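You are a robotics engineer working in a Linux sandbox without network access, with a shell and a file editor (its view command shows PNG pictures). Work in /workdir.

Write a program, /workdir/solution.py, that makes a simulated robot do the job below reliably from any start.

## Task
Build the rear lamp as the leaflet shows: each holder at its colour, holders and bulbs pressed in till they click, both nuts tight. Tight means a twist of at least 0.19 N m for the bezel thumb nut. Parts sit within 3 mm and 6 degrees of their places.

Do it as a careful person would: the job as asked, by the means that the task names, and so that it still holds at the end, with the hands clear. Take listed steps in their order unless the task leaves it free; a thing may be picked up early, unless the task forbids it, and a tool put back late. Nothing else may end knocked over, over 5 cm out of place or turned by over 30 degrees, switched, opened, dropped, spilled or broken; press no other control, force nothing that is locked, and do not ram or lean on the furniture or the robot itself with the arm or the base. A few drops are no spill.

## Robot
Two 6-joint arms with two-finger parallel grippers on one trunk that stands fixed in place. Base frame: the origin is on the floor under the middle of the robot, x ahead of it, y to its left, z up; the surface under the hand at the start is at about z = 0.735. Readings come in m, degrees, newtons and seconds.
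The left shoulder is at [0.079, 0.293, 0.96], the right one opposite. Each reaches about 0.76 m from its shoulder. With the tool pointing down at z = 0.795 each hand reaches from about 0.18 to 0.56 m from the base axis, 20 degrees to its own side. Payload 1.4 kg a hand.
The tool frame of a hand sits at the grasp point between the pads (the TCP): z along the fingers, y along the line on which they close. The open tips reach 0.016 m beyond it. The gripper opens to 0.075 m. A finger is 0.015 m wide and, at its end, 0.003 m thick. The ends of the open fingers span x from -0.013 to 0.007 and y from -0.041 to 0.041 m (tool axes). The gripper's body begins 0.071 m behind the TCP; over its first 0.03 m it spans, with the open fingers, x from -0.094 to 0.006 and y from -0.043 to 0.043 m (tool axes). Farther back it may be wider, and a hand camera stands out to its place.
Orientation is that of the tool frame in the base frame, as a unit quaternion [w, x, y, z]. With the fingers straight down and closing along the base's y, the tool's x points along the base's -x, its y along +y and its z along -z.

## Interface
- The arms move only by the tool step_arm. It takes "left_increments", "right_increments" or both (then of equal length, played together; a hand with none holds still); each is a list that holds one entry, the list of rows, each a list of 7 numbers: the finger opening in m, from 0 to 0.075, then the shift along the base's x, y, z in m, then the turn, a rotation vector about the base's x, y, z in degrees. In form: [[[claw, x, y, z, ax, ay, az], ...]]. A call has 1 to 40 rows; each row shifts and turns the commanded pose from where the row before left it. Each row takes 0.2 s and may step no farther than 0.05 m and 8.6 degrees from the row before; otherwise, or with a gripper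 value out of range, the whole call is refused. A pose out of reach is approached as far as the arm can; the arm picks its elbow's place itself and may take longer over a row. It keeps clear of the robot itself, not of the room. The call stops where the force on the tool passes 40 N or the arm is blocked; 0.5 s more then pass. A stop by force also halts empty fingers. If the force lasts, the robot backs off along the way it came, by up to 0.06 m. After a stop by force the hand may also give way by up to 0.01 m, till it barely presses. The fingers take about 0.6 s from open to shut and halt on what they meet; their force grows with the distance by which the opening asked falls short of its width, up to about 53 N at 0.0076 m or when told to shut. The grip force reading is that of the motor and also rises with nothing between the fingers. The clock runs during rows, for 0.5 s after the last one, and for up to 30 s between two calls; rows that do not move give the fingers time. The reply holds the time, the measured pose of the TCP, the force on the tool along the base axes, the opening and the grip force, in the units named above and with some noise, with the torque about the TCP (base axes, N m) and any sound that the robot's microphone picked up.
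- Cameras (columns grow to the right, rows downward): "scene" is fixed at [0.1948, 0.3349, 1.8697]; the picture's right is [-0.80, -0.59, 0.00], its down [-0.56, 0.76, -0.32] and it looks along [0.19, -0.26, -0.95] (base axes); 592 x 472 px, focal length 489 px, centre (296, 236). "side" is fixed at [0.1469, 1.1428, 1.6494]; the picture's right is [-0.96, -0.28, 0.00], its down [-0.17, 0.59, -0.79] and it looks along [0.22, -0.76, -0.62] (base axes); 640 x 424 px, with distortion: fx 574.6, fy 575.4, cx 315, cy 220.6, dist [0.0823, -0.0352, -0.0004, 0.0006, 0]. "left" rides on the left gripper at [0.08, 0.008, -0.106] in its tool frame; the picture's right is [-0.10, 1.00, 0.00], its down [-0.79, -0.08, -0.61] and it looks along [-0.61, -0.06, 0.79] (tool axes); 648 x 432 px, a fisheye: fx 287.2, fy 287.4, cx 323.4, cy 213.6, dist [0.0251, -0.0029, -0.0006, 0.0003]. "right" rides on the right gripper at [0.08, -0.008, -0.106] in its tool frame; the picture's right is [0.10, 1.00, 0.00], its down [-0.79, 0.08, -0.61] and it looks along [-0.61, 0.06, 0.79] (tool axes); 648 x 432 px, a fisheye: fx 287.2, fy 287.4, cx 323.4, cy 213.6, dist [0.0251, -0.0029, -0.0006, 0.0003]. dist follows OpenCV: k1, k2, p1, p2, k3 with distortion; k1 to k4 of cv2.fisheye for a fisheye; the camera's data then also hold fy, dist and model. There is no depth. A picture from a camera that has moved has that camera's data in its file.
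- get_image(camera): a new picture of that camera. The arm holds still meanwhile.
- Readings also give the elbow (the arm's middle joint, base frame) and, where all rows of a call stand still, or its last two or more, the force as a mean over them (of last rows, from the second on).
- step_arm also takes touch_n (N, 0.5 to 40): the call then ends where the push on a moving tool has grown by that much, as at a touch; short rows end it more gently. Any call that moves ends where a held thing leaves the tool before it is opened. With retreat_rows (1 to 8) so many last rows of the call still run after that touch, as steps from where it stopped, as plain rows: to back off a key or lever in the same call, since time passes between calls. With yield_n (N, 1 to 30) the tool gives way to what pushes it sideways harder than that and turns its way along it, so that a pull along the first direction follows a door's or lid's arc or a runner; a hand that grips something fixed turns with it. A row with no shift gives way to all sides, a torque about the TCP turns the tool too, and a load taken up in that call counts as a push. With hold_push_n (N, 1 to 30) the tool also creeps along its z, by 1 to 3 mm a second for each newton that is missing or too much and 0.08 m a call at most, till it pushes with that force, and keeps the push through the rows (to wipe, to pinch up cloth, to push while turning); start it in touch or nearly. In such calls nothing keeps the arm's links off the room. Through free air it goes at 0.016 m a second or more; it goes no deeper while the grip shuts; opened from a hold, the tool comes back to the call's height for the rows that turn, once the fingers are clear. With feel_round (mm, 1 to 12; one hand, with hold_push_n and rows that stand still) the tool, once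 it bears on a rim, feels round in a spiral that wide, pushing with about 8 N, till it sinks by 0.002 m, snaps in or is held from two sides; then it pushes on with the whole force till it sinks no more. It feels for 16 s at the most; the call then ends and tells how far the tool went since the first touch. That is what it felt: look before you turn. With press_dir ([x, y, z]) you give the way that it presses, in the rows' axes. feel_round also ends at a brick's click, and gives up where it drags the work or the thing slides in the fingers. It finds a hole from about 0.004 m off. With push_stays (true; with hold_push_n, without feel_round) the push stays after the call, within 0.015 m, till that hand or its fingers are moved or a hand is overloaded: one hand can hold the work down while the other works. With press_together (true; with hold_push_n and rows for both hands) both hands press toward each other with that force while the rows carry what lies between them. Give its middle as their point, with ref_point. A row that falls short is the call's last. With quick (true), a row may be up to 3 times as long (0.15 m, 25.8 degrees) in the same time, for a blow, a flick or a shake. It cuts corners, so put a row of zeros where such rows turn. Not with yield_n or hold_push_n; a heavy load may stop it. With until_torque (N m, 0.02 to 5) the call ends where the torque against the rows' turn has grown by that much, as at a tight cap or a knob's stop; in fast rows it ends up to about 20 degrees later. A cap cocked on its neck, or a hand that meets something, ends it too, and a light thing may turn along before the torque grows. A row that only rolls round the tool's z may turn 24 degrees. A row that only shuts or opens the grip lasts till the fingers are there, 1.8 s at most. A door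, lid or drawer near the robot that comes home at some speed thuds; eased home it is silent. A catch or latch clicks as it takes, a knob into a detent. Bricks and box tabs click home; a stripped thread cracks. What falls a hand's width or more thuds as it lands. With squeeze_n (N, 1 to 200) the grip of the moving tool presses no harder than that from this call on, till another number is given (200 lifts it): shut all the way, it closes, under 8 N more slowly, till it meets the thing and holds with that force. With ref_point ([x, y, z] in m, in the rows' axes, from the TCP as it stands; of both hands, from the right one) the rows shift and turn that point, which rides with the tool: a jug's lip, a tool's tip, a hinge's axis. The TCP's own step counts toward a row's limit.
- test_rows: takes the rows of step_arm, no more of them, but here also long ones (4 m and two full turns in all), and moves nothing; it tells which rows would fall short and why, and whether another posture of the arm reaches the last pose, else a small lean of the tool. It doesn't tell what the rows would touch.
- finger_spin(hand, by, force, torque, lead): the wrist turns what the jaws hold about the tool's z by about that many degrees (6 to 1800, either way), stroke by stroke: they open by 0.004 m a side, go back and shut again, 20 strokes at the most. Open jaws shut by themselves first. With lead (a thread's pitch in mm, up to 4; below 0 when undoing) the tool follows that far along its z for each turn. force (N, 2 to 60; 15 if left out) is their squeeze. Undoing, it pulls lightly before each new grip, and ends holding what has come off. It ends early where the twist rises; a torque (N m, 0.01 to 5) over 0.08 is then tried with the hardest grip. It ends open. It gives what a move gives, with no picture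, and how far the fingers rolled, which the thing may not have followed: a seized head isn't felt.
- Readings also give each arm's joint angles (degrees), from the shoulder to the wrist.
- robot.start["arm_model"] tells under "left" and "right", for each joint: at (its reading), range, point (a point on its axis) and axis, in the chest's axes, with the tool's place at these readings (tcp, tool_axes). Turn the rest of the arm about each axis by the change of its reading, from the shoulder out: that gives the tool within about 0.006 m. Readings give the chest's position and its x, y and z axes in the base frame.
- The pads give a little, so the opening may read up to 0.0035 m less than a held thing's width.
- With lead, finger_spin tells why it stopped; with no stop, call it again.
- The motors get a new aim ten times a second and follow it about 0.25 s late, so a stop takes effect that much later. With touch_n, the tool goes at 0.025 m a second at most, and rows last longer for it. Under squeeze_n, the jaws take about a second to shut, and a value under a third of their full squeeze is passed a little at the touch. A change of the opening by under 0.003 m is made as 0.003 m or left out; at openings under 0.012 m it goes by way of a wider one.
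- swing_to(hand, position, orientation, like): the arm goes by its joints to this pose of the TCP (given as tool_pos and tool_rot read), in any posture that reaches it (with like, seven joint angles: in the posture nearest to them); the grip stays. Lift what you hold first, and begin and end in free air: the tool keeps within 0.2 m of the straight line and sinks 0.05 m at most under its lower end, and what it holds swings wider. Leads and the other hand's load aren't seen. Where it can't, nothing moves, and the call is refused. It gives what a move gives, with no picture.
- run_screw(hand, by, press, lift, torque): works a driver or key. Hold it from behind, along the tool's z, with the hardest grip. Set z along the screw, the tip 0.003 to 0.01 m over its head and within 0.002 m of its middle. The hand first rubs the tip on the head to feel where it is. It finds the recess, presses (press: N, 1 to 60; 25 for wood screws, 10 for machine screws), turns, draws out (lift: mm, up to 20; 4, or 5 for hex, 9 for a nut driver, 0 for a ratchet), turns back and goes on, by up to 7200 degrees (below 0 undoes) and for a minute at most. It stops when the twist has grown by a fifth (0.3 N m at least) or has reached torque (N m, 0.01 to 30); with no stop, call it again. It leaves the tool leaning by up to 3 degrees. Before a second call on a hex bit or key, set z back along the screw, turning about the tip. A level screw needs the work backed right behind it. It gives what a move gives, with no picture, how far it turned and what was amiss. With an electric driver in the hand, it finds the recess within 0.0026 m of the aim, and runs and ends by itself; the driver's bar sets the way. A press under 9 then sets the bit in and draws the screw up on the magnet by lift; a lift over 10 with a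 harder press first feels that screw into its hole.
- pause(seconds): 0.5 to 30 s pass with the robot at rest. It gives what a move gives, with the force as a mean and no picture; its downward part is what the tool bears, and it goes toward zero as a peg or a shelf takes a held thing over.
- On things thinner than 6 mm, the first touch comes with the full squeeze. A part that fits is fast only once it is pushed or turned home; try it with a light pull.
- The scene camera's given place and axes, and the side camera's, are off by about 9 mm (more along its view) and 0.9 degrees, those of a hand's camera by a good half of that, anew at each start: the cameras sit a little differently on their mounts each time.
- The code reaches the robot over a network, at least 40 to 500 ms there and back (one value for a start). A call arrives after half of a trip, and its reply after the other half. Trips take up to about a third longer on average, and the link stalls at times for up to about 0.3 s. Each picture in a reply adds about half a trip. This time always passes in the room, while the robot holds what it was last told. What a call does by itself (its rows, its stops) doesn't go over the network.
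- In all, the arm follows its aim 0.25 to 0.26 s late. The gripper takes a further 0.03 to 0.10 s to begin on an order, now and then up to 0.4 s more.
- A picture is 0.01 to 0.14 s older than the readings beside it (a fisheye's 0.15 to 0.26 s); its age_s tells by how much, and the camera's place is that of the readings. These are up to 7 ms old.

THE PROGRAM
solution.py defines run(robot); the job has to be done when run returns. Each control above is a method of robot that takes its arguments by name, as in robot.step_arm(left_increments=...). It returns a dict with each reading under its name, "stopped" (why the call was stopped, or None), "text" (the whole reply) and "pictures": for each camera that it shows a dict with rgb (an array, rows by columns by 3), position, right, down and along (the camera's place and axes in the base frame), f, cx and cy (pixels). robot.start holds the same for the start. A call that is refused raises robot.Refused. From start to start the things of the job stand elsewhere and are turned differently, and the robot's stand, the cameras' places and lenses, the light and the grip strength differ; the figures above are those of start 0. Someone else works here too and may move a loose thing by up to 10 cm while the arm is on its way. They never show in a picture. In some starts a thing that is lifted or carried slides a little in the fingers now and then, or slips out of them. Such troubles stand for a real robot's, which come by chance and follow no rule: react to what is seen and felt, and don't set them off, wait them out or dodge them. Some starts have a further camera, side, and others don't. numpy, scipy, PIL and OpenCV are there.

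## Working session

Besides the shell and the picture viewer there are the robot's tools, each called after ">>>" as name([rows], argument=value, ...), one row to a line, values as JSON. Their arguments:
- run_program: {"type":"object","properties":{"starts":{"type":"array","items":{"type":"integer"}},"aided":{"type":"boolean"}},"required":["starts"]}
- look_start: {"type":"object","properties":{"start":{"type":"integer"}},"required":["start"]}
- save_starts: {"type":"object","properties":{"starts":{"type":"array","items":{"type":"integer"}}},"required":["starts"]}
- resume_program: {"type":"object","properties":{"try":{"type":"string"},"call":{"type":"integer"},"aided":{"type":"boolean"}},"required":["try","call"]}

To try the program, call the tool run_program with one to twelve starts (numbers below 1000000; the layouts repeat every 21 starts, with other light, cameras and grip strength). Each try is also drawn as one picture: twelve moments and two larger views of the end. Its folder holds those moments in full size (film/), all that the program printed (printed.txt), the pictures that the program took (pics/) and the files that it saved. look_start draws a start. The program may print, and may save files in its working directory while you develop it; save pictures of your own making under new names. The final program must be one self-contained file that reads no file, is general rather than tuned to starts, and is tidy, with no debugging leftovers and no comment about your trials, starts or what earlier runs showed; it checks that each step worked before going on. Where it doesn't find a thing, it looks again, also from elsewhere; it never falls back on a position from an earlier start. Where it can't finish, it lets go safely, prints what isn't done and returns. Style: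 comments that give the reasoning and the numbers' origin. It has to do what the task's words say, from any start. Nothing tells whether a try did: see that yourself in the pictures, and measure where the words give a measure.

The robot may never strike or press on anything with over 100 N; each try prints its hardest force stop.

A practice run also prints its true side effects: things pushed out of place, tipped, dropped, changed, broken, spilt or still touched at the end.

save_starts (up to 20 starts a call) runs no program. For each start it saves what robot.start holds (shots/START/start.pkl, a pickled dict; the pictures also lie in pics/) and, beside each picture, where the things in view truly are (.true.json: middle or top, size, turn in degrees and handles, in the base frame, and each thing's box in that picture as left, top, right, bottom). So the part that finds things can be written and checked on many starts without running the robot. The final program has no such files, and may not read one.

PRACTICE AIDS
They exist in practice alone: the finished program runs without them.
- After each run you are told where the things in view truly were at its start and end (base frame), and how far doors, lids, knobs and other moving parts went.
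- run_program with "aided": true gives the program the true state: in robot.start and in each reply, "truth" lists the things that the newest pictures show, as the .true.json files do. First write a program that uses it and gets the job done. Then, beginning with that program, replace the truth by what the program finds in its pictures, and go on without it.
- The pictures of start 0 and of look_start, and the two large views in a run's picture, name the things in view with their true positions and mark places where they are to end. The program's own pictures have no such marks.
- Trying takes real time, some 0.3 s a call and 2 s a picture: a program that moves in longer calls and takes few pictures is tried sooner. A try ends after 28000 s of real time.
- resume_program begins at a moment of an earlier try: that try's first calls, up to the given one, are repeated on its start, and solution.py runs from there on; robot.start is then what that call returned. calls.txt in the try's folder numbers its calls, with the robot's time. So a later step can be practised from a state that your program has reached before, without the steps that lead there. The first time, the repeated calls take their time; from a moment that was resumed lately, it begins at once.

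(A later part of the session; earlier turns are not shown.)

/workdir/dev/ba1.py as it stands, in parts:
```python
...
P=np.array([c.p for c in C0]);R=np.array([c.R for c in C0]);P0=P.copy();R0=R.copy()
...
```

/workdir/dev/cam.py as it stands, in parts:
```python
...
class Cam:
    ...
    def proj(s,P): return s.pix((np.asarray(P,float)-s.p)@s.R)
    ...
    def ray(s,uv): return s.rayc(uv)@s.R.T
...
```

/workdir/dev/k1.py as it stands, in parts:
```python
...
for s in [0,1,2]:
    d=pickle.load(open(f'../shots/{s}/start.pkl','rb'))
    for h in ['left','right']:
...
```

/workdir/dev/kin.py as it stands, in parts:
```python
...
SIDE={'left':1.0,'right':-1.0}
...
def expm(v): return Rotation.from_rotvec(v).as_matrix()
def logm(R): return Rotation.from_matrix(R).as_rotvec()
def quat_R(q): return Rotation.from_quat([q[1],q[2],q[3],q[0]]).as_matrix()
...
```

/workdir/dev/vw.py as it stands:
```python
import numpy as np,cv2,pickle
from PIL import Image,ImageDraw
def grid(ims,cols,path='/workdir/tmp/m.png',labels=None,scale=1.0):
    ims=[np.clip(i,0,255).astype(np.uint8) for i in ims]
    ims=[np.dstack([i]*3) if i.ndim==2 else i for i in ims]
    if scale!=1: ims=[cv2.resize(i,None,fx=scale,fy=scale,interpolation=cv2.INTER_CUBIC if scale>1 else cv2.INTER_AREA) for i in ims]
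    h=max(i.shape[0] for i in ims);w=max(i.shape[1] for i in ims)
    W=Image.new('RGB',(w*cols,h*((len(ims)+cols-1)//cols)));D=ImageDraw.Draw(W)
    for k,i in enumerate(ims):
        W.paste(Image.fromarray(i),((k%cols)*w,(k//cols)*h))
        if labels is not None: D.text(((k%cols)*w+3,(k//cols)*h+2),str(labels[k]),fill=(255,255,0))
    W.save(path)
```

```bash
cd /workdir; head -56 runs/006_start13/out.txt | cut -c1-130; cd dev; python3 ba0.py 006_start13; python3 ba1.py 006_start13 | head -3; python3 - <<'E'
from vw import *;from cam import *
V,obs,X=pickle.load(open('../tmp/ba_006_start13.pkl','rb'));P,R,X,cnt,n=pickle.load(open('../tmp/ba1_006_start13.pkl','rb'))
def look(c,P,half,n=300):
    z=P-c.p;d=np.linalg.norm(z);z=z/d;x=np.cross(z,[0,0,1]);x/=np.linalg.norm(x);y=np.cross(z,x)
    u=np.linspace(-half,half,n);G=P+u[None,:,None]*x+u[:,None,None]*y
    uv=c.proj(G).astype(np.float32);return cv2.remap(c.rgb,uv[...,0],uv[...,1],cv2.INTER_CUBIC)
ims=[];lab=[]
for i,l in enumerate(V):
    name,c=l['what']
    if 'holder' in name or 'bulb' in name or 'nut' in name:
        ims.append(look(Cam(l['pic'],P[i],R[i]),c,0.035 if 'nut'!=name else 0.06));lab.append(f'{i} {name}')
grid(ims,6,labels=lab)
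ims=[];lab=[]
for i,l in enumerate(V):
    name,c=l['what']
    if not('holder' in name or 'bulb' in name or 'nut' in name):
        ims.append(look(Cam(l['pic'],P[i],R[i]),c,0.048,260));lab.append(f'{i} {name}')
grid(ims,7,'/workdir/tmp/m2.png',labels=lab)
E
```

```text
left go dp [-2.4  0.9  0.4] dq [-0.09 -0.33  0.49  0.04  0.    0.2 ] F [0.2, -0.6, -0.7]
   still dp [-2.6  1.   0.4] dq [-0.09 -0.33  0.49  0.04  0.    0.3 ] F [0.4, -0.5, 0.3]
   still dp [-2.6  1.   0.4] dq [-0.09 -0.33  0.49  0.04  0.    0.3 ] F [0.3, -1.0, -0.5]
   still dp [-2.6  1.   0.4] dq [-0.09 -0.33  0.49  0.04  0.    0.3 ] F [0.8, -0.6, 0.1]
   creep [-0.0929 -0.4314  0.5079 -0.1156 -0.1077  0.0205] -0.2000000000000003
   creep [-0.3899 -0.4077  0.3313 -0.2567 -0.2448 -0.1913] -0.4000000000000006
   creep [-0.5223 -0.6352  0.1738 -0.5959 -0.2243 -0.2726] -0.6000000000000009
   creep [-0.7235 -0.805   0.0942 -0.9344 -0.4997 -0.5759] -0.8000000000000012
   creep [-0.8035 -0.982  -0.1953 -1.1611 -0.7352 -0.7026] -1.0000000000000013
   creep [-0.9973 -1.0443 -0.4823 -1.2502 -0.9464 -1.1176] -1.2000000000000017
   creep [-1.3284 -1.4949 -0.6475 -1.5107 -0.995  -1.3294] -1.400000000000002
   creep [-1.4057 -1.4925 -0.9182 -1.7189 -1.316  -1.5987] -1.6000000000000023
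   creep [-1.5822 -1.689  -1.2269 -1.7634 -1.4801 -1.6646] -1.8000000000000025
   creep [-1.9539 -1.8453 -1.3071 -1.8607 -1.7121 -1.7471] -2.0000000000000027
   creep [-2.0357 -2.4636 -1.2607 -2.5673 -1.8522 -1.6811] -2.2000000000000033
   creep [-2.1974 -2.4534 -1.4443 -2.6141 -2.1516 -2.1168] -2.4000000000000035
left go dp [-3.   0.9  1.8] dq [-0.09 -0.73  0.69  0.14 -0.1   0.3 ] F [-2.7, 2.7, 0.6]
   still dp [-1.5 -0.2  1.9] dq [-0.09 -0.53  0.29  0.04 -0.1   0.3 ] F [-0.8, -0.1, 0.0]
   still dp [-1.5 -0.2  1.9] dq [-0.09 -0.53  0.29  0.04 -0.1   0.3 ] F [-0.8, 0.4, 0.4]
   still dp [-1.5 -0.2  1.9] dq [-0.09 -0.53  0.29  0.04 -0.1   0.3 ] F [-1.2, 0.3, 0.3]
   creep [ 0.1519 -0.4888  0.6012 -0.0046 -0.039   0.1379] 0.2000000000000003
   creep [ 0.28   -0.2011  0.6555  0.1325  0.275   0.2656] 0.4000000000000006
   creep [ 0.4284 -0.156   1.1695  0.0131  0.4831  0.228 ] 0.6000000000000009
   creep [ 0.666  -0.0097  1.529   0.0567  0.6478  0.7198] 0.8000000000000012
   creep [0.87   0.2062 1.5402 0.5915 0.7395 0.7762] 1.0000000000000013
   creep [0.895  0.634  1.6035 0.8353 1.0822 0.8734] 1.2000000000000017
   creep [1.1822 0.9911 1.7508 1.0279 1.3185 1.1802] 1.400000000000002
   creep [1.2884 1.1501 1.7601 1.1916 1.5615 1.3405] 1.6000000000000023
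   creep [1.5187 1.2432 2.0866 1.4323 1.685  1.7048] 1.8000000000000025
   creep [1.8405 1.4389 2.1946 1.6689 1.8682 1.6532] 2.0000000000000027
   creep [2.1715 1.6833 2.4894 1.7793 2.0121 1.7031] 2.2000000000000033
   creep [2.1827 1.85   2.5974 1.9513 2.2097 1.9291] 2.4000000000000035
left go dp [-2.9  3.6  1.1] dq [ 0.11 -0.83  1.09 -0.06  0.2  -0.  ] F [-1.4, 0.7, -0.9]
   dither 1 dp [-1.5  1.2 -0.2] dq [ 0.01 -0.33  0.59 -0.26  0.   -0.  ] F [0.4, -0.2, 0.2]
   still dp [-1.6  1.2 -0.3] dq [ 0.01 -0.23  0.59 -0.26  0.   -0.  ] F [-0.1, -0.1, 0.0]
left go dp [-1.8  4.7 -1. ] dq [ 0.41 -0.63  1.29 -0.56  0.   -0.4 ] F [-0.8, 1.1, 0.1]
   dither 2 dp [-2.3  1.  -0.9] dq [-0.19 -0.33  0.79 -0.46  0.1   0.1 ] F [-0.3, 0.2, 0.0]
   still dp [-2.3  1.  -0.9] dq [-0.19 -0.33  0.79 -0.46  0.1   0.1 ] F [0.2, -0.1, 0.3]
left go dp [ 0.8 -0.7  1.5] dq [-0.09 -0.43  0.19 -0.26  0.1  -0.  ] F [-0.9, 0.6, 0.5]
   dither 1 dp [-1.7  2.8 -1.3] dq [ 0.11 -0.23  0.79 -0.36  0.   -0.2 ] F [-2.1, 1.4, -0.2]
   still dp [-1.7  2.3 -1.2] dq [ 0.11 -0.33  0.79 -0.46  0.   -0.2 ] F [-0.3, 0.8, -0.7]
left go dp [-2.9  3.8  0.9] dq [ 0.11 -0.83  1.09 -0.16  0.   -0.2 ] F [-0.2, 2.3, 0.1]
   dither 2 dp [-2.1  1.4 -0.2] dq [-0.09 -0.53  0.79 -0.36  0.1   0.1 ] F [-0.2, 0.6, 0.2]
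   still dp [-2.1  1.5 -0.1] dq [-0.09 -0.53  0.79 -0.26  0.1  -0.  ] F [-0.1, 0.5, 0.0]
right go dp [-1.9 -1.7  2.4] dq [ 0.09 -0.73  0.49  0.24 -0.1  -0.1 ] F [-0.3, -0.4, 0.5]
   still dp [-2.  -0.7  2. ] dq [ 0.19 -0.73  0.59  0.04 -0.1  -0.2 ] F [0.3, -0.4, 0.3]
   still dp [-2.  -0.7  2. ] dq [ 0.19 -0.73  0.59  0.04 -0.1  -0.2 ] F [0.1, -0.4, 1.1]
   still dp [-2.  -0.7  2. ] dq [ 0.19 -0.73  0.59  0.04 -0.1  -0.2 ] F [-0.1, 0.0, 0.7]
   creep [ 0.1286 -0.7605  0.683  -0.3134 -0.2652 -0.3097] -0.2000000000000003
   creep [-0.1159 -0.628   0.1865 -0.205  -0.2351 -0.2805] -0.4000000000000006
   creep [-0.2163 -0.7073  0.058  -0.4946 -0.5402 -0.5767] -0.6000000000000009
   creep [-0.5288 -0.7272 -0.0925 -0.9029 -0.6272 -0.7305] -0.8000000000000012
   creep [-0.5183 -0.765  -0.4678 -1.057  -1.0804 -0.8371] -1.0000000000000013
   creep [-0.8089 -1.0629 -0.452  -1.4329 -0.9514 -1.0144] -1.2000000000000017
   creep [-0.9729 -1.3145 -0.7121 -1.6315 -1.342  -1.4487] -1.400000000000002
   creep [-1.0046 -1.5503 -0.9775 -1.7761 -1.585  -1.6176] -1.6000000000000023
122 496 [26 30  5  0  0  0  0  0  2  0  0  2  2  0  0  0  2  0  0  2  2  0  0 11
  0  0  0  5 11  0 20 15 24 33  3  1 10  7 21  5  8  0  0  0  2 18 13  7
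  7 35 23 23 25 24 34  6  7 10  1  7  7]
green 7
median px 0.20154001019449203 0.8971774193548387 green z [727.65 734.88 734.91 735.01 735.28]
z hist [7 4 1 0 5 3 0 2 2 1 1 3 0 3 0 2 1 1 0 0 0 0 0 1 0 4 1 8 4 2 1 1 0 0 0 0 0 0 0 0 0 0 0 0 0 0 0 0 0 0]
```

View /workdir/tmp/m.png

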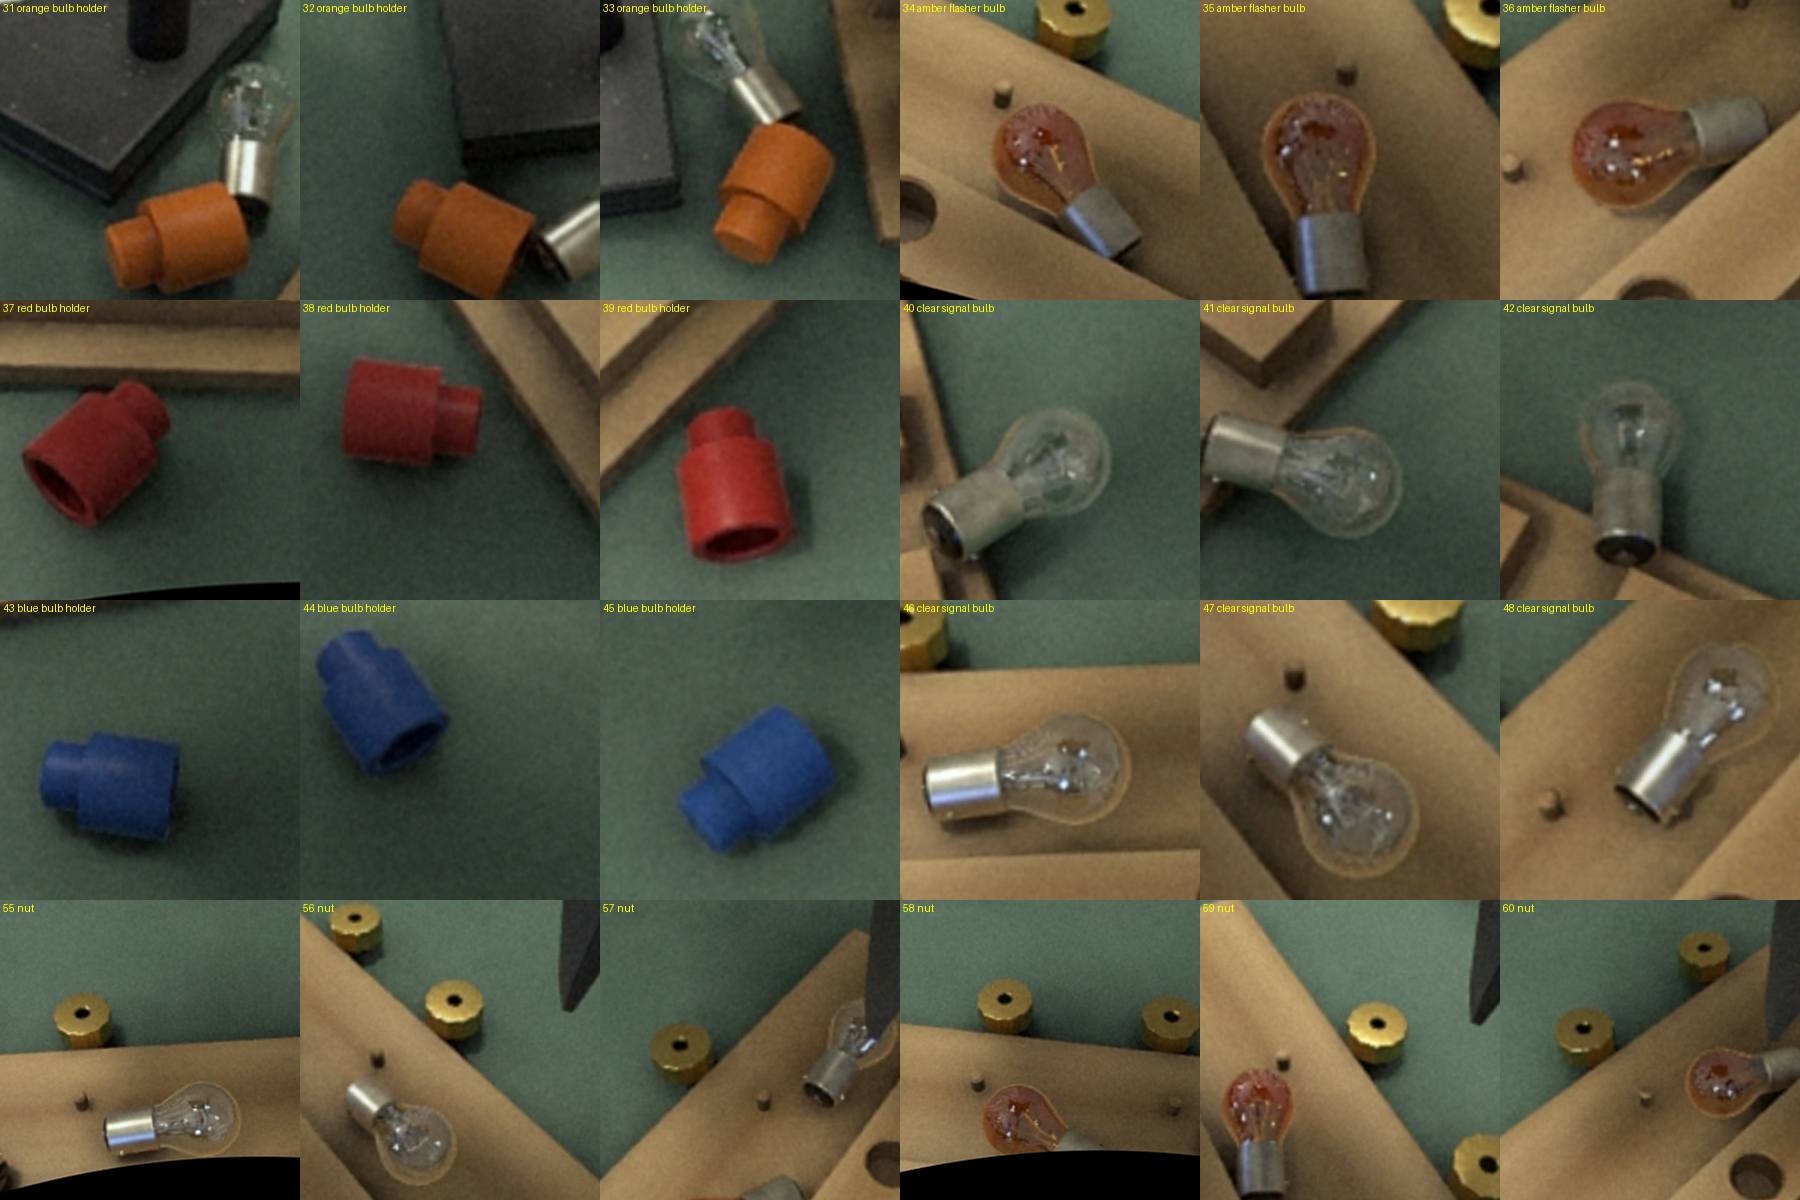

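View /workdir/tmp/m2.png

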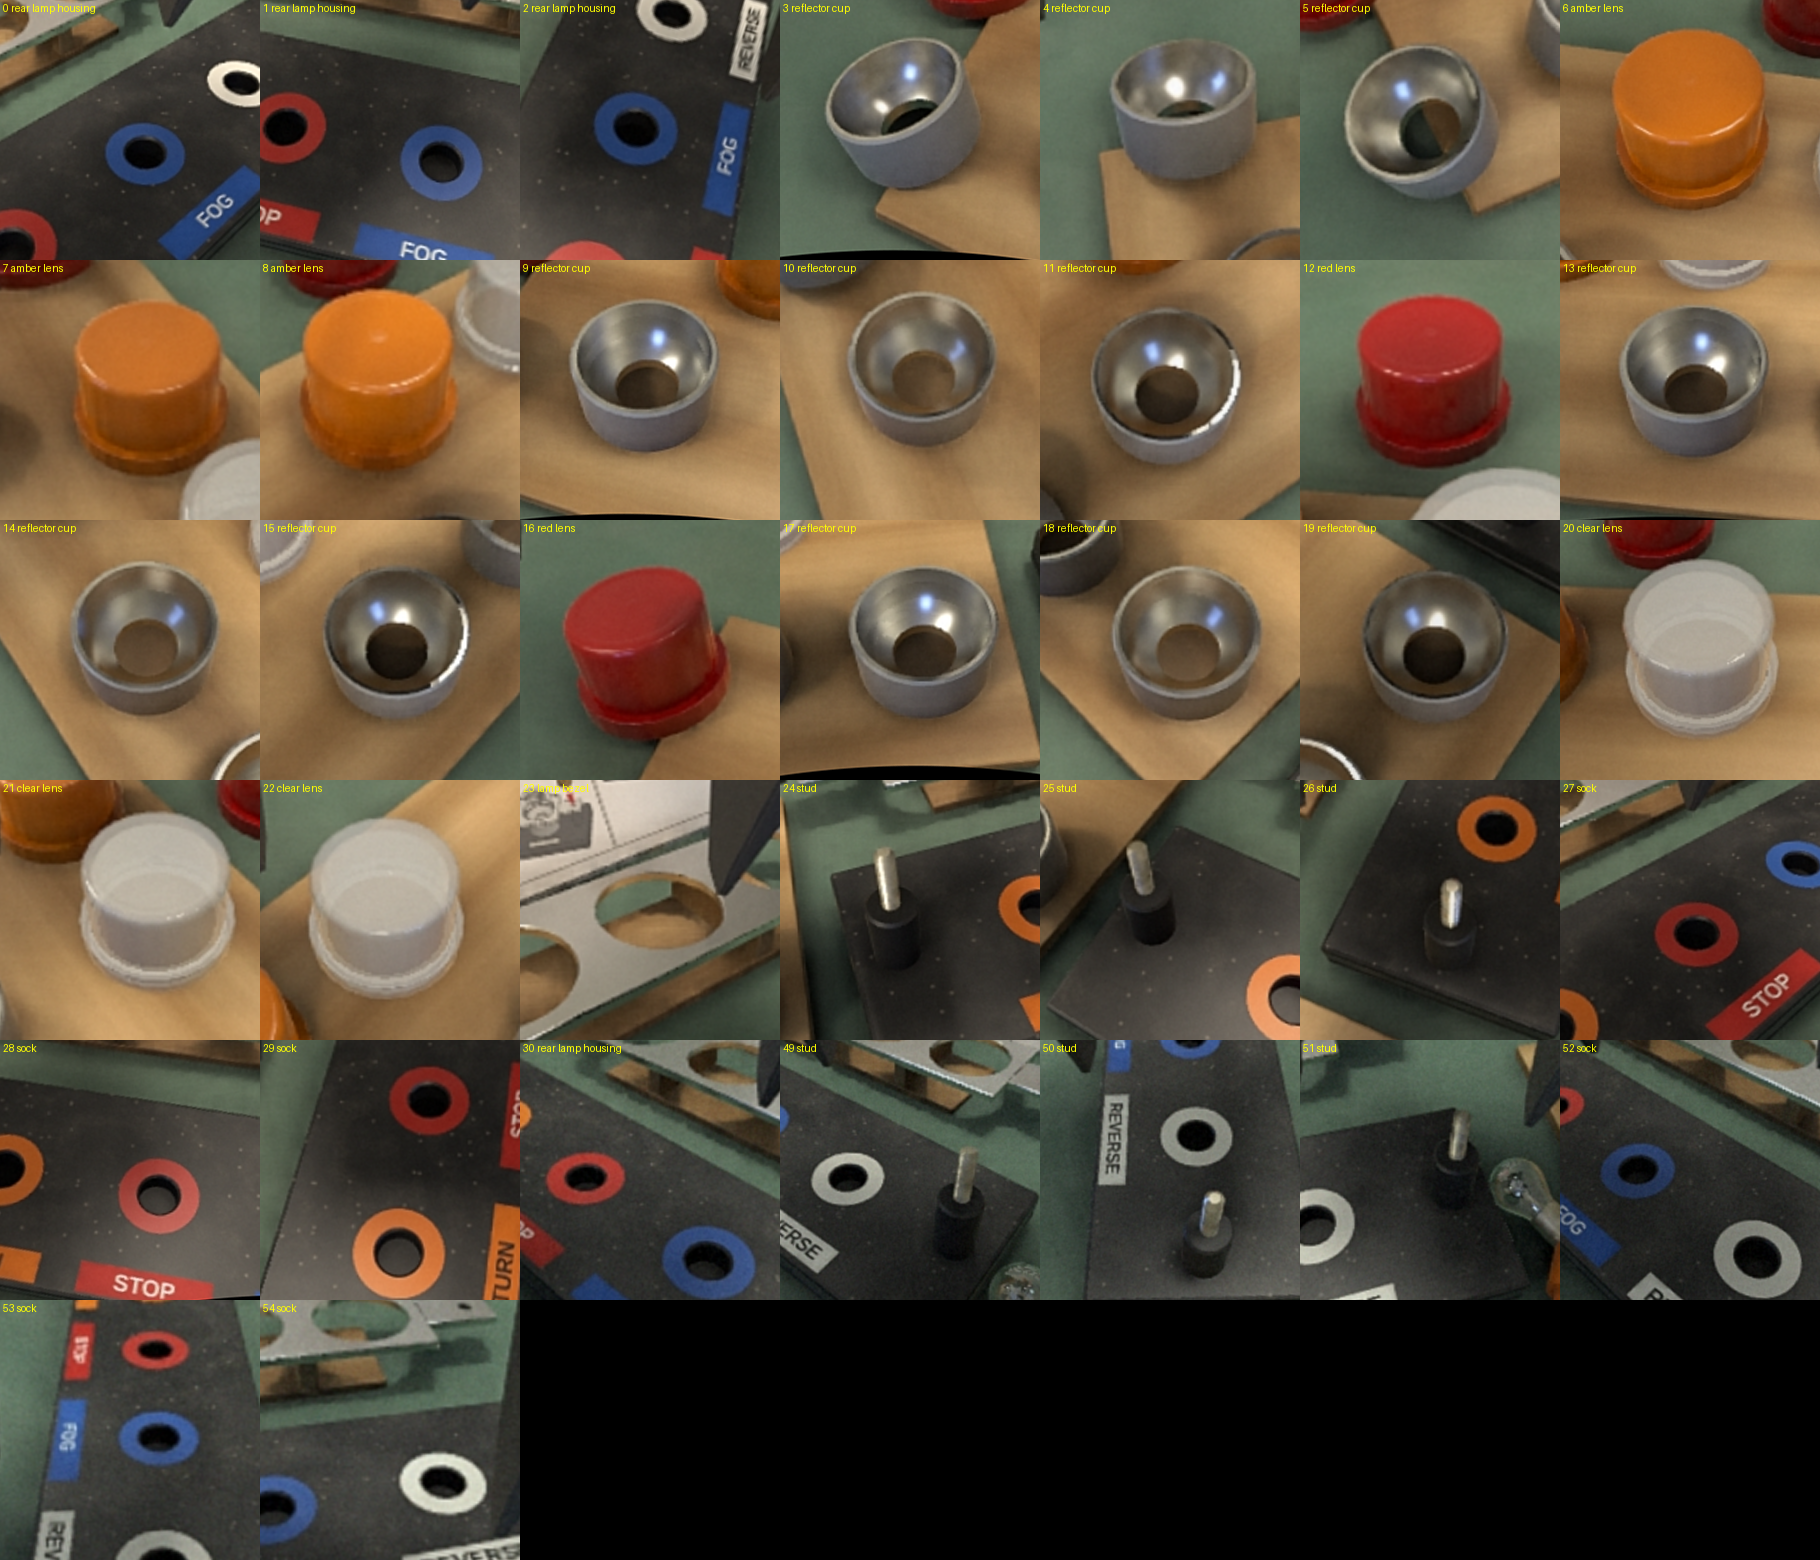

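```bash
cd /workdir
cd dev; python3 - <<'E'
from vw import *;from cam import *
np.set_printoptions(precision=4,suppress=True,linewidth=200)
L=pickle.load(open('../runs/005_start13/log.pkl','rb'))
F=[l for l in L if l['tag']=='finger']
print([l['read'][l['cam']+'_gripper_width'] for l in F])
g=lambda a:(255*(a/255.)**0.55)
grid([g(F[i]['pic']['rgb'][130:432,100:580]) for i in (0,3,5,7)],2,scale=2)
for run in ['005_start13','005_start0','006_start13']:
  L=pickle.load(open(f'../runs/{run}/log.pkl','rb'))
  for h in SIDE:
    M=[]
    for l in L:
        if l['cam']==h:
            c=Cam(l['pic']);R=quat_R(l['read'][h+'_tool_rot']);M.append(np.r_[R.T@(c.p-l['read'][h+'_tool_pos']),logm(R.T@c.R)])
    M=np.array(M);print(run,h,np.median(M,0).round(5).tolist(),M.std(0)*1000)
E
```

```text
[0.075, 0.06, 0.045, 0.03, 0.015, 0.0, 0.075, 0.075, 0.06, 0.045, 0.03, 0.015, 0.0, 0.075]
005_start13 left [0.07941, 0.00916, -0.1059, -0.49727, -0.54735, 1.60046] [0.2155 0.1527 0.1426 0.748  1.2082 0.8906]
005_start13 right [0.07948, -0.00742, -0.10683, -0.53398, -0.48391, 1.41477] [0.1433 0.1734 0.1553 1.0138 0.7664 0.6759]
005_start0 left [0.07951, 0.00919, -0.10598, -0.49705, -0.54778, 1.60202] [0.1937 0.1984 0.1593 1.1121 0.868  0.845 ]
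005_start0 right [0.07936, -0.00727, -0.1068, -0.53393, -0.48429, 1.41596] [0.2009 0.1887 0.1571 1.1919 0.9775 0.7278]
006_start13 left [0.07947, 0.00915, -0.10596, -0.49678, -0.54717, 1.60086] [0.1916 0.2774 0.1705 0.9186 0.9966 0.8993]
006_start13 right [0.07933, -0.00734, -0.10678, -0.53409, -0.4833, 1.41466] [0.1357 0.2024 0.1891 1.0168 0.8563 0.8554]
```

View /workdir/tmp/m.png

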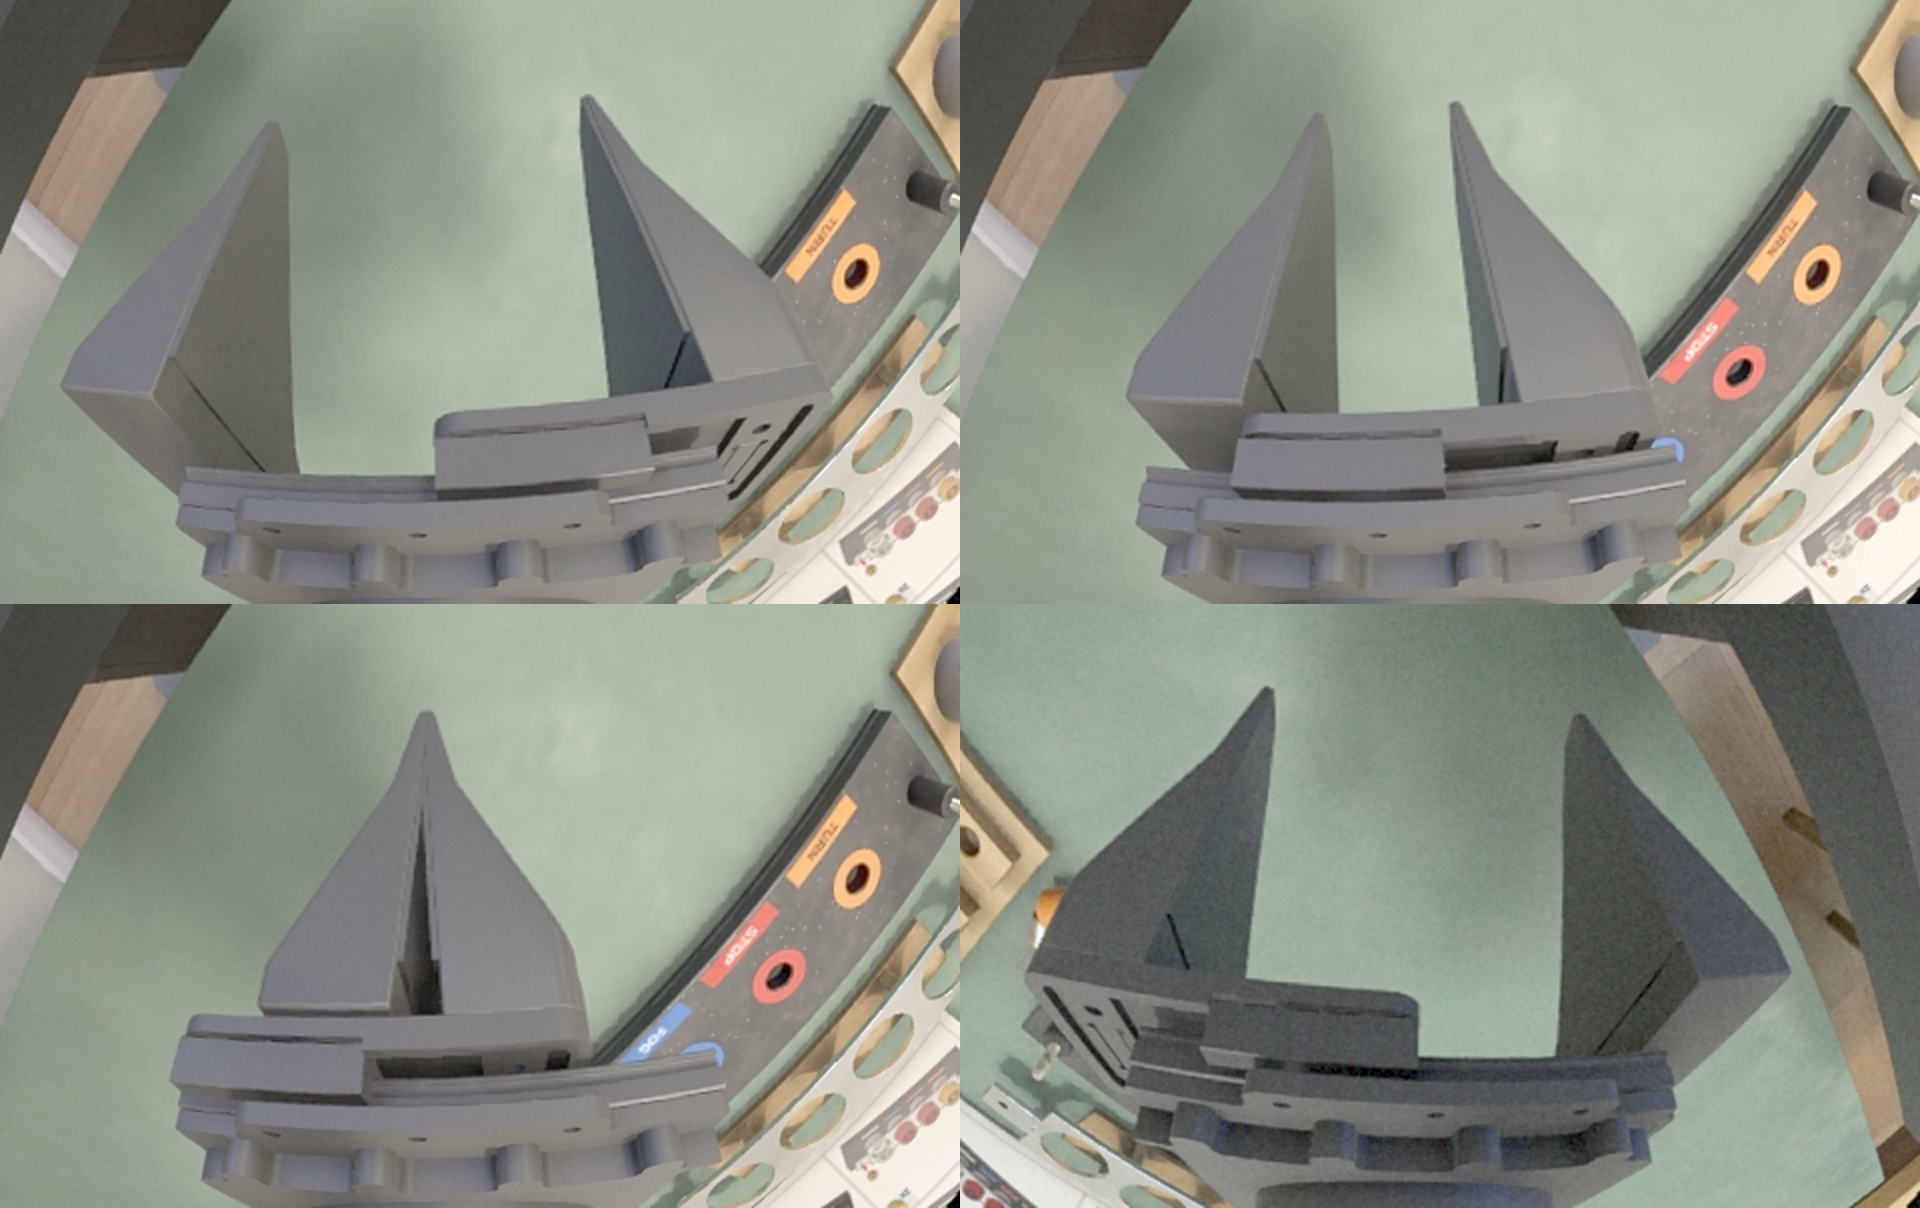

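```bash
cd /workdir/dev; cat > edge.py <<'E'
import numpy as np,cv2
from cam import *
MOUNT={'left':(np.array([0.07946,0.00917,-0.10595]),expm([-0.4970,-0.5474,1.6011])),'right':(np.array([0.07939,-0.00734,-0.1068]),expm([-0.5340,-0.4838,1.4151]))}
def prep(rgb,gamma=1.0): return cv2.GaussianBlur((rgb.astype(np.float32)/255)**gamma,(0,0),0.7)
def sample(img,uv):
    uv=uv.astype(np.float32);return cv2.remap(img,uv[...,0],uv[...,1],cv2.INTER_CUBIC,borderMode=cv2.BORDER_REPLICATE)
def edges(img,uv,n,reach):
    s=np.arange(-reach-1.5,reach+1.51,0.5);t=np.c_[-n[:,1],n[:,0]]
    G=uv[:,None]+s[None,:,None]*n[:,None]
    I=(sample(img,G)+sample(img,G+t[:,None]*1.0)+sample(img,G-t[:,None]*1.0))/3
    g=np.linalg.norm(I[:,4:]-I[:,:-4],axis=-1)/2;s=s[2:-2]
    peak=(g[:,1:-1]>=g[:,:-2])&(g[:,1:-1]>g[:,2:])
    sc=np.where(peak,g[:,1:-1]*np.exp(-0.5*(s[1:-1]/(0.6*reach))**2),0);k=sc.argmax(1)+1;i=np.arange(len(uv))
    a,b,c=g[i,k-1],g[i,k],g[i,k+1]
    return s[k]+0.25*(a-c)/np.minimum(a-2*b+c,-1e-9),np.where(sc.max(1)>0,b,0)
E
cat > f0.py <<'E'
from vw import *;from edge import *
from scipy.optimize import least_squares
np.set_printoptions(precision=1,suppress=True,linewidth=200)
L=pickle.load(open('../runs/005_start13/log.pkl','rb'))
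F=[l for l in L if l['tag']=='finger']
c=Cam(F[0]['pic'],*MOUNT['left'])
def px(x,y): return np.array([x%960/2+100-0.25,y%604/2+130-0.25])
pts={'tip':[(590,96),(270,122),(1457,102),(1318,114)],'kink':[(580,130),(288,155),(1450,135),(1333,148)],'knee':[(645,165),(222,193),(1495,172),(1285,182)],
'should':[(790,305),(75,355),(1630,325),(1138,365)],'corner':[(828,385),(62,386),(1650,392),(1127,398)],'front':[(685,332),(170,357),(1503,348),(1255,360)]}
def res(x):
    cc=Cam(F[0]['pic'],c.p+[0,x[0],0],expm(x[1:4])@c.R);r=[x[1:4]*100]
    for k,(n,o) in enumerate(pts.items()):
        P=x[4+3*k:7+3*k]
        for (s,w),u in zip([(1,.075),(-1,.075),(1,.03),(-1,.03)],o): r.append(cc.proj([P[0],s*(w/2+P[1]),P[2]])-px(*u))
    return np.concatenate(r)
r=least_squares(res,np.zeros(4+3*len(pts)));print(r.x[0]*1000,np.degrees(r.x[1:4]),np.abs(r.fun).max())
for k,n in enumerate(pts): print(n,r.x[4+3*k:7+3*k]*1000)
cc=Cam(F[0]['pic'],c.p+[0,r.x[0],0],expm(r.x[1:4])@c.R)
for u,y in [((609,395),.0375),((298,472),-.0375),((293,320),-.0375),((153,393),-.0375),((265,470),-.0375),((280,124),-.0375)]:
    d=cc.ray(px(*u));print(u,(cc.p+d*(y-cc.p[1])/d[1])*1000)
ims=[]
for i in (0,3,5):
    im=F[i]['pic']['rgb'];w=[.075,0,0,.03,0,0][i]
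    for s in(-1,1):
        u=cc.proj([0.003,s*w/2,0.008]).astype(int);ims.append(255*(im[u[1]-25:u[1]+45,u[0]-35:u[0]+35]/255.)**0.55)
grid(ims,6,scale=4.5)
E
python3 f0.py
```

```text
3.3395216946512134 [ 0.4 -0.   0. ] 8.502985393828624
tip [9.2 1.4 8.6]
kink [-0.4 -0.7  8.4]
knee [  6.2   7.5 -14.2]
should [  8.4  23.4 -58.1]
corner [  5.9  25.  -67.2]
front [  6.3   4.3 -57.2]
(609, 395) [-38.7  37.5 -41.6]
(298, 472) [-52.1 -37.5 -52.8]
(293, 320) [-30.2 -37.5 -21.3]
(153, 393) [ 13.2 -37.5 -68.8]
(265, 470) [-32.3 -37.5 -60.8]
(280, 124) [  7.  -37.5  10.9]
```

View /workdir/tmp/m.png

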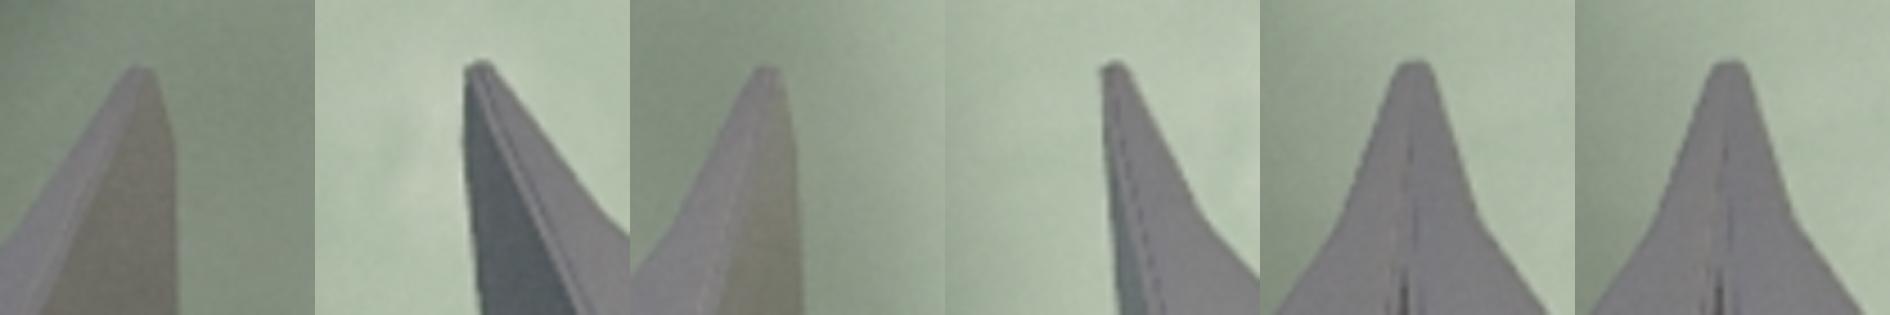

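```bash
cd /workdir/dev; cat > f1.py <<'E'
from vw import *;from edge import *
import scipy.sparse as sp
np.set_printoptions(precision=2,suppress=True,linewidth=200)
G=[]
for run in ['005_start13','005_start0']:
    L=pickle.load(open(f'../runs/{run}/log.pkl','rb'))
    for h in SIDE: G.append((h,[(l['pic'],l['read'][h+'_gripper_width']) for l in L if l['tag']=='finger' and l['cam']==h][1:],run))
for s in range(1,40):
    d=pickle.load(open(f'../shots/{s}/start.pkl','rb'))
    for h in SIDE: G.append((h,[(d['pictures'][h],0.0749)],s))
imgs=[[prep(p['rgb'],0.6) for p,w in g[1]] for g in G]
V0=np.array([[6,0,13],[6,2.5,13],[6,7.5,-10],[6,23.4,-54],[-3,0,12],[-42,0,-42]])/1000.
SEG=[(0,1,2),(1,2,8),(2,3,12),(0,4,3),(4,5,20)]
def pts(V,w):
    P=[];T=[]
    for a,b,n in SEG:
        if w<0.025 and a in(0,4) and b!=1: continue
        u=(np.arange(n)+1)/(n+1)
        P.append(V[a]+(V[b]-V[a])*u[:,None]);T.append(np.tile(V[b]-V[a],(n,1)))
    P=np.concatenate(P)+[0,w/2,0];T=np.concatenate(T)
    return np.r_[P,P*[1,-1,1]],np.r_[T,T*[1,-1,1]]
def cam(g,m): p,R=MOUNT[g[0]];return Cam(g[1][0][0],p+m[:3],expm(m[3:])@R)
M=np.zeros((len(G),6));V=V0.copy()
# coarse search
for k,g in enumerate(G):
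    gi=cv2.GaussianBlur(imgs[k][-1],(0,0),1.5);gx=cv2.Sobel(gi,-1,1,0);gy=cv2.Sobel(gi,-1,0,1)
    P,T=pts(V,0.075);c=cam(g,M[k]);u=c.proj(P);t=c.proj(P+T*0.01)-u;t/=np.linalg.norm(t,axis=1)[:,None]
    r=np.arange(-0.016,0.0161,0.001);D=np.stack(np.meshgrid(r,r,r[::2]*1.5),-1).reshape(-1,3)@c.R.T
    U=c.proj(P[None]-D[:,None]);sc=np.sqrt(np.linalg.norm(sample(gx,U)*t[:,1,None]-sample(gy,U)*t[:,0,None],axis=-1)).mean(1)
    M[k,:3]=D[sc.argmax()]
for it in range(14):
    H=np.zeros((18+6*len(G),)*2);b=np.zeros(len(H));rs=[]
    for k,g in enumerate(G):
        for (pic,w),im in zip(g[1],imgs[k]):
            P,T=pts(V,w);c=cam(g,M[k]);u=c.proj(P);t=c.proj(P+T*0.01)-u;t/=np.linalg.norm(t,axis=1)[:,None];n=np.c_[t[:,1],-t[:,0]]
            e,s=edges(im,u,n,5 if it<4 else 2.5)
            J=[((c.proj(pts(V+1e-6*d.reshape(6,3),w)[0])-u)*n).sum(1)/1e-6 for d in np.eye(18)]+[((cam(g,M[k]+1e-6*d).proj(P)-u)*n).sum(1)/1e-6 for d in np.eye(6)]
            J=np.array(J).T;W=np.minimum(s/0.03,1)/(1+(e/(1.5 if it<4 else 0.4))**2)/0.4**2*(1 if k<4 else 0.3)
            ix=np.r_[0:18,18+6*k:24+6*k];H[np.ix_(ix,ix)]+=J.T@(J*W[:,None]);b[ix]+=J.T@(W*e)
            if k<4: rs.append(e)
    pw=np.r_[np.array([[3,.01,3],[3,3,3],[3,3,3],[3,3,.1],[3,3,3],[3,3,.1]]).ravel()/1000,np.tile([.004]*3+[.006]*3,len(G))]**-2.
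    d=np.linalg.solve(H+np.diag(pw),b-pw*np.r_[(V-V0).ravel(),M.ravel()]);V=V+d[:18].reshape(6,3);M+=d[18:].reshape(-1,6)
print(V*1000,np.median(np.abs(np.concatenate(rs))))
print(M[:4,:3]*1000,np.degrees(M[:4,3:]))
for s in (0,1): print('mean',M[s::2,:3].mean(0)*1000,'sd',M[s::2,:3].std(0)*1000,np.degrees(M[s::2,3:].mean(0)),np.degrees(M[s::2,3:].std(0)),np.abs(M[s::2,:3]).max(0)*1000)
ims=[]
for k,j in [(0,5),(0,2),(3,5),(3,3),(10,0),(21,0)]:
    pic,w=G[k][1][j];im=cv2.resize((255*(pic['rgb']/255.)**.6).astype(np.uint8),None,fx=3,fy=3,interpolation=cv2.INTER_CUBIC)
    for u in cam(G[k],M[k]).proj(pts(V,w)[0]): cv2.circle(im,tuple((u*3+1).round().astype(int)),1,(255,0,0),-1)
    ims.append(im[450:950,580:1380])
grid(ims,2)
E
python3 f1.py
```

```text
[[  6.02   0.    14.54]
 [  6.66   2.63  14.71]
 [  6.67   7.49 -12.6 ]
 [  6.65  24.77 -54.  ]
 [ -6.74  -0.26  12.9 ]
 [-54.55   2.43 -41.99]] 0.14371458441019058
[[-0.16  1.56  2.85]
 [-1.28 -2.98  1.14]
 [ 0.2  -0.95  0.23]
 [ 1.33 -5.49 -8.26]] [[-0.42 -0.37 -0.47]
 [ 0.39 -0.57  0.42]
 [-0.04 -0.44  0.85]
 [-0.48 -0.34 -0.41]]
mean [ 0.22 -0.8  -0.12] sd [5.01 3.33 5.03] [-0.11 -0.01  0.07] [0.23 0.23 0.23] [15.62  6.12 10.37]
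mean [ 0.39  0.63 -0.45] sd [4.56 3.6  5.82] [-0.1   0.01  0.12] [0.24 0.26 0.22] [10.97  9.25 12.39]
```

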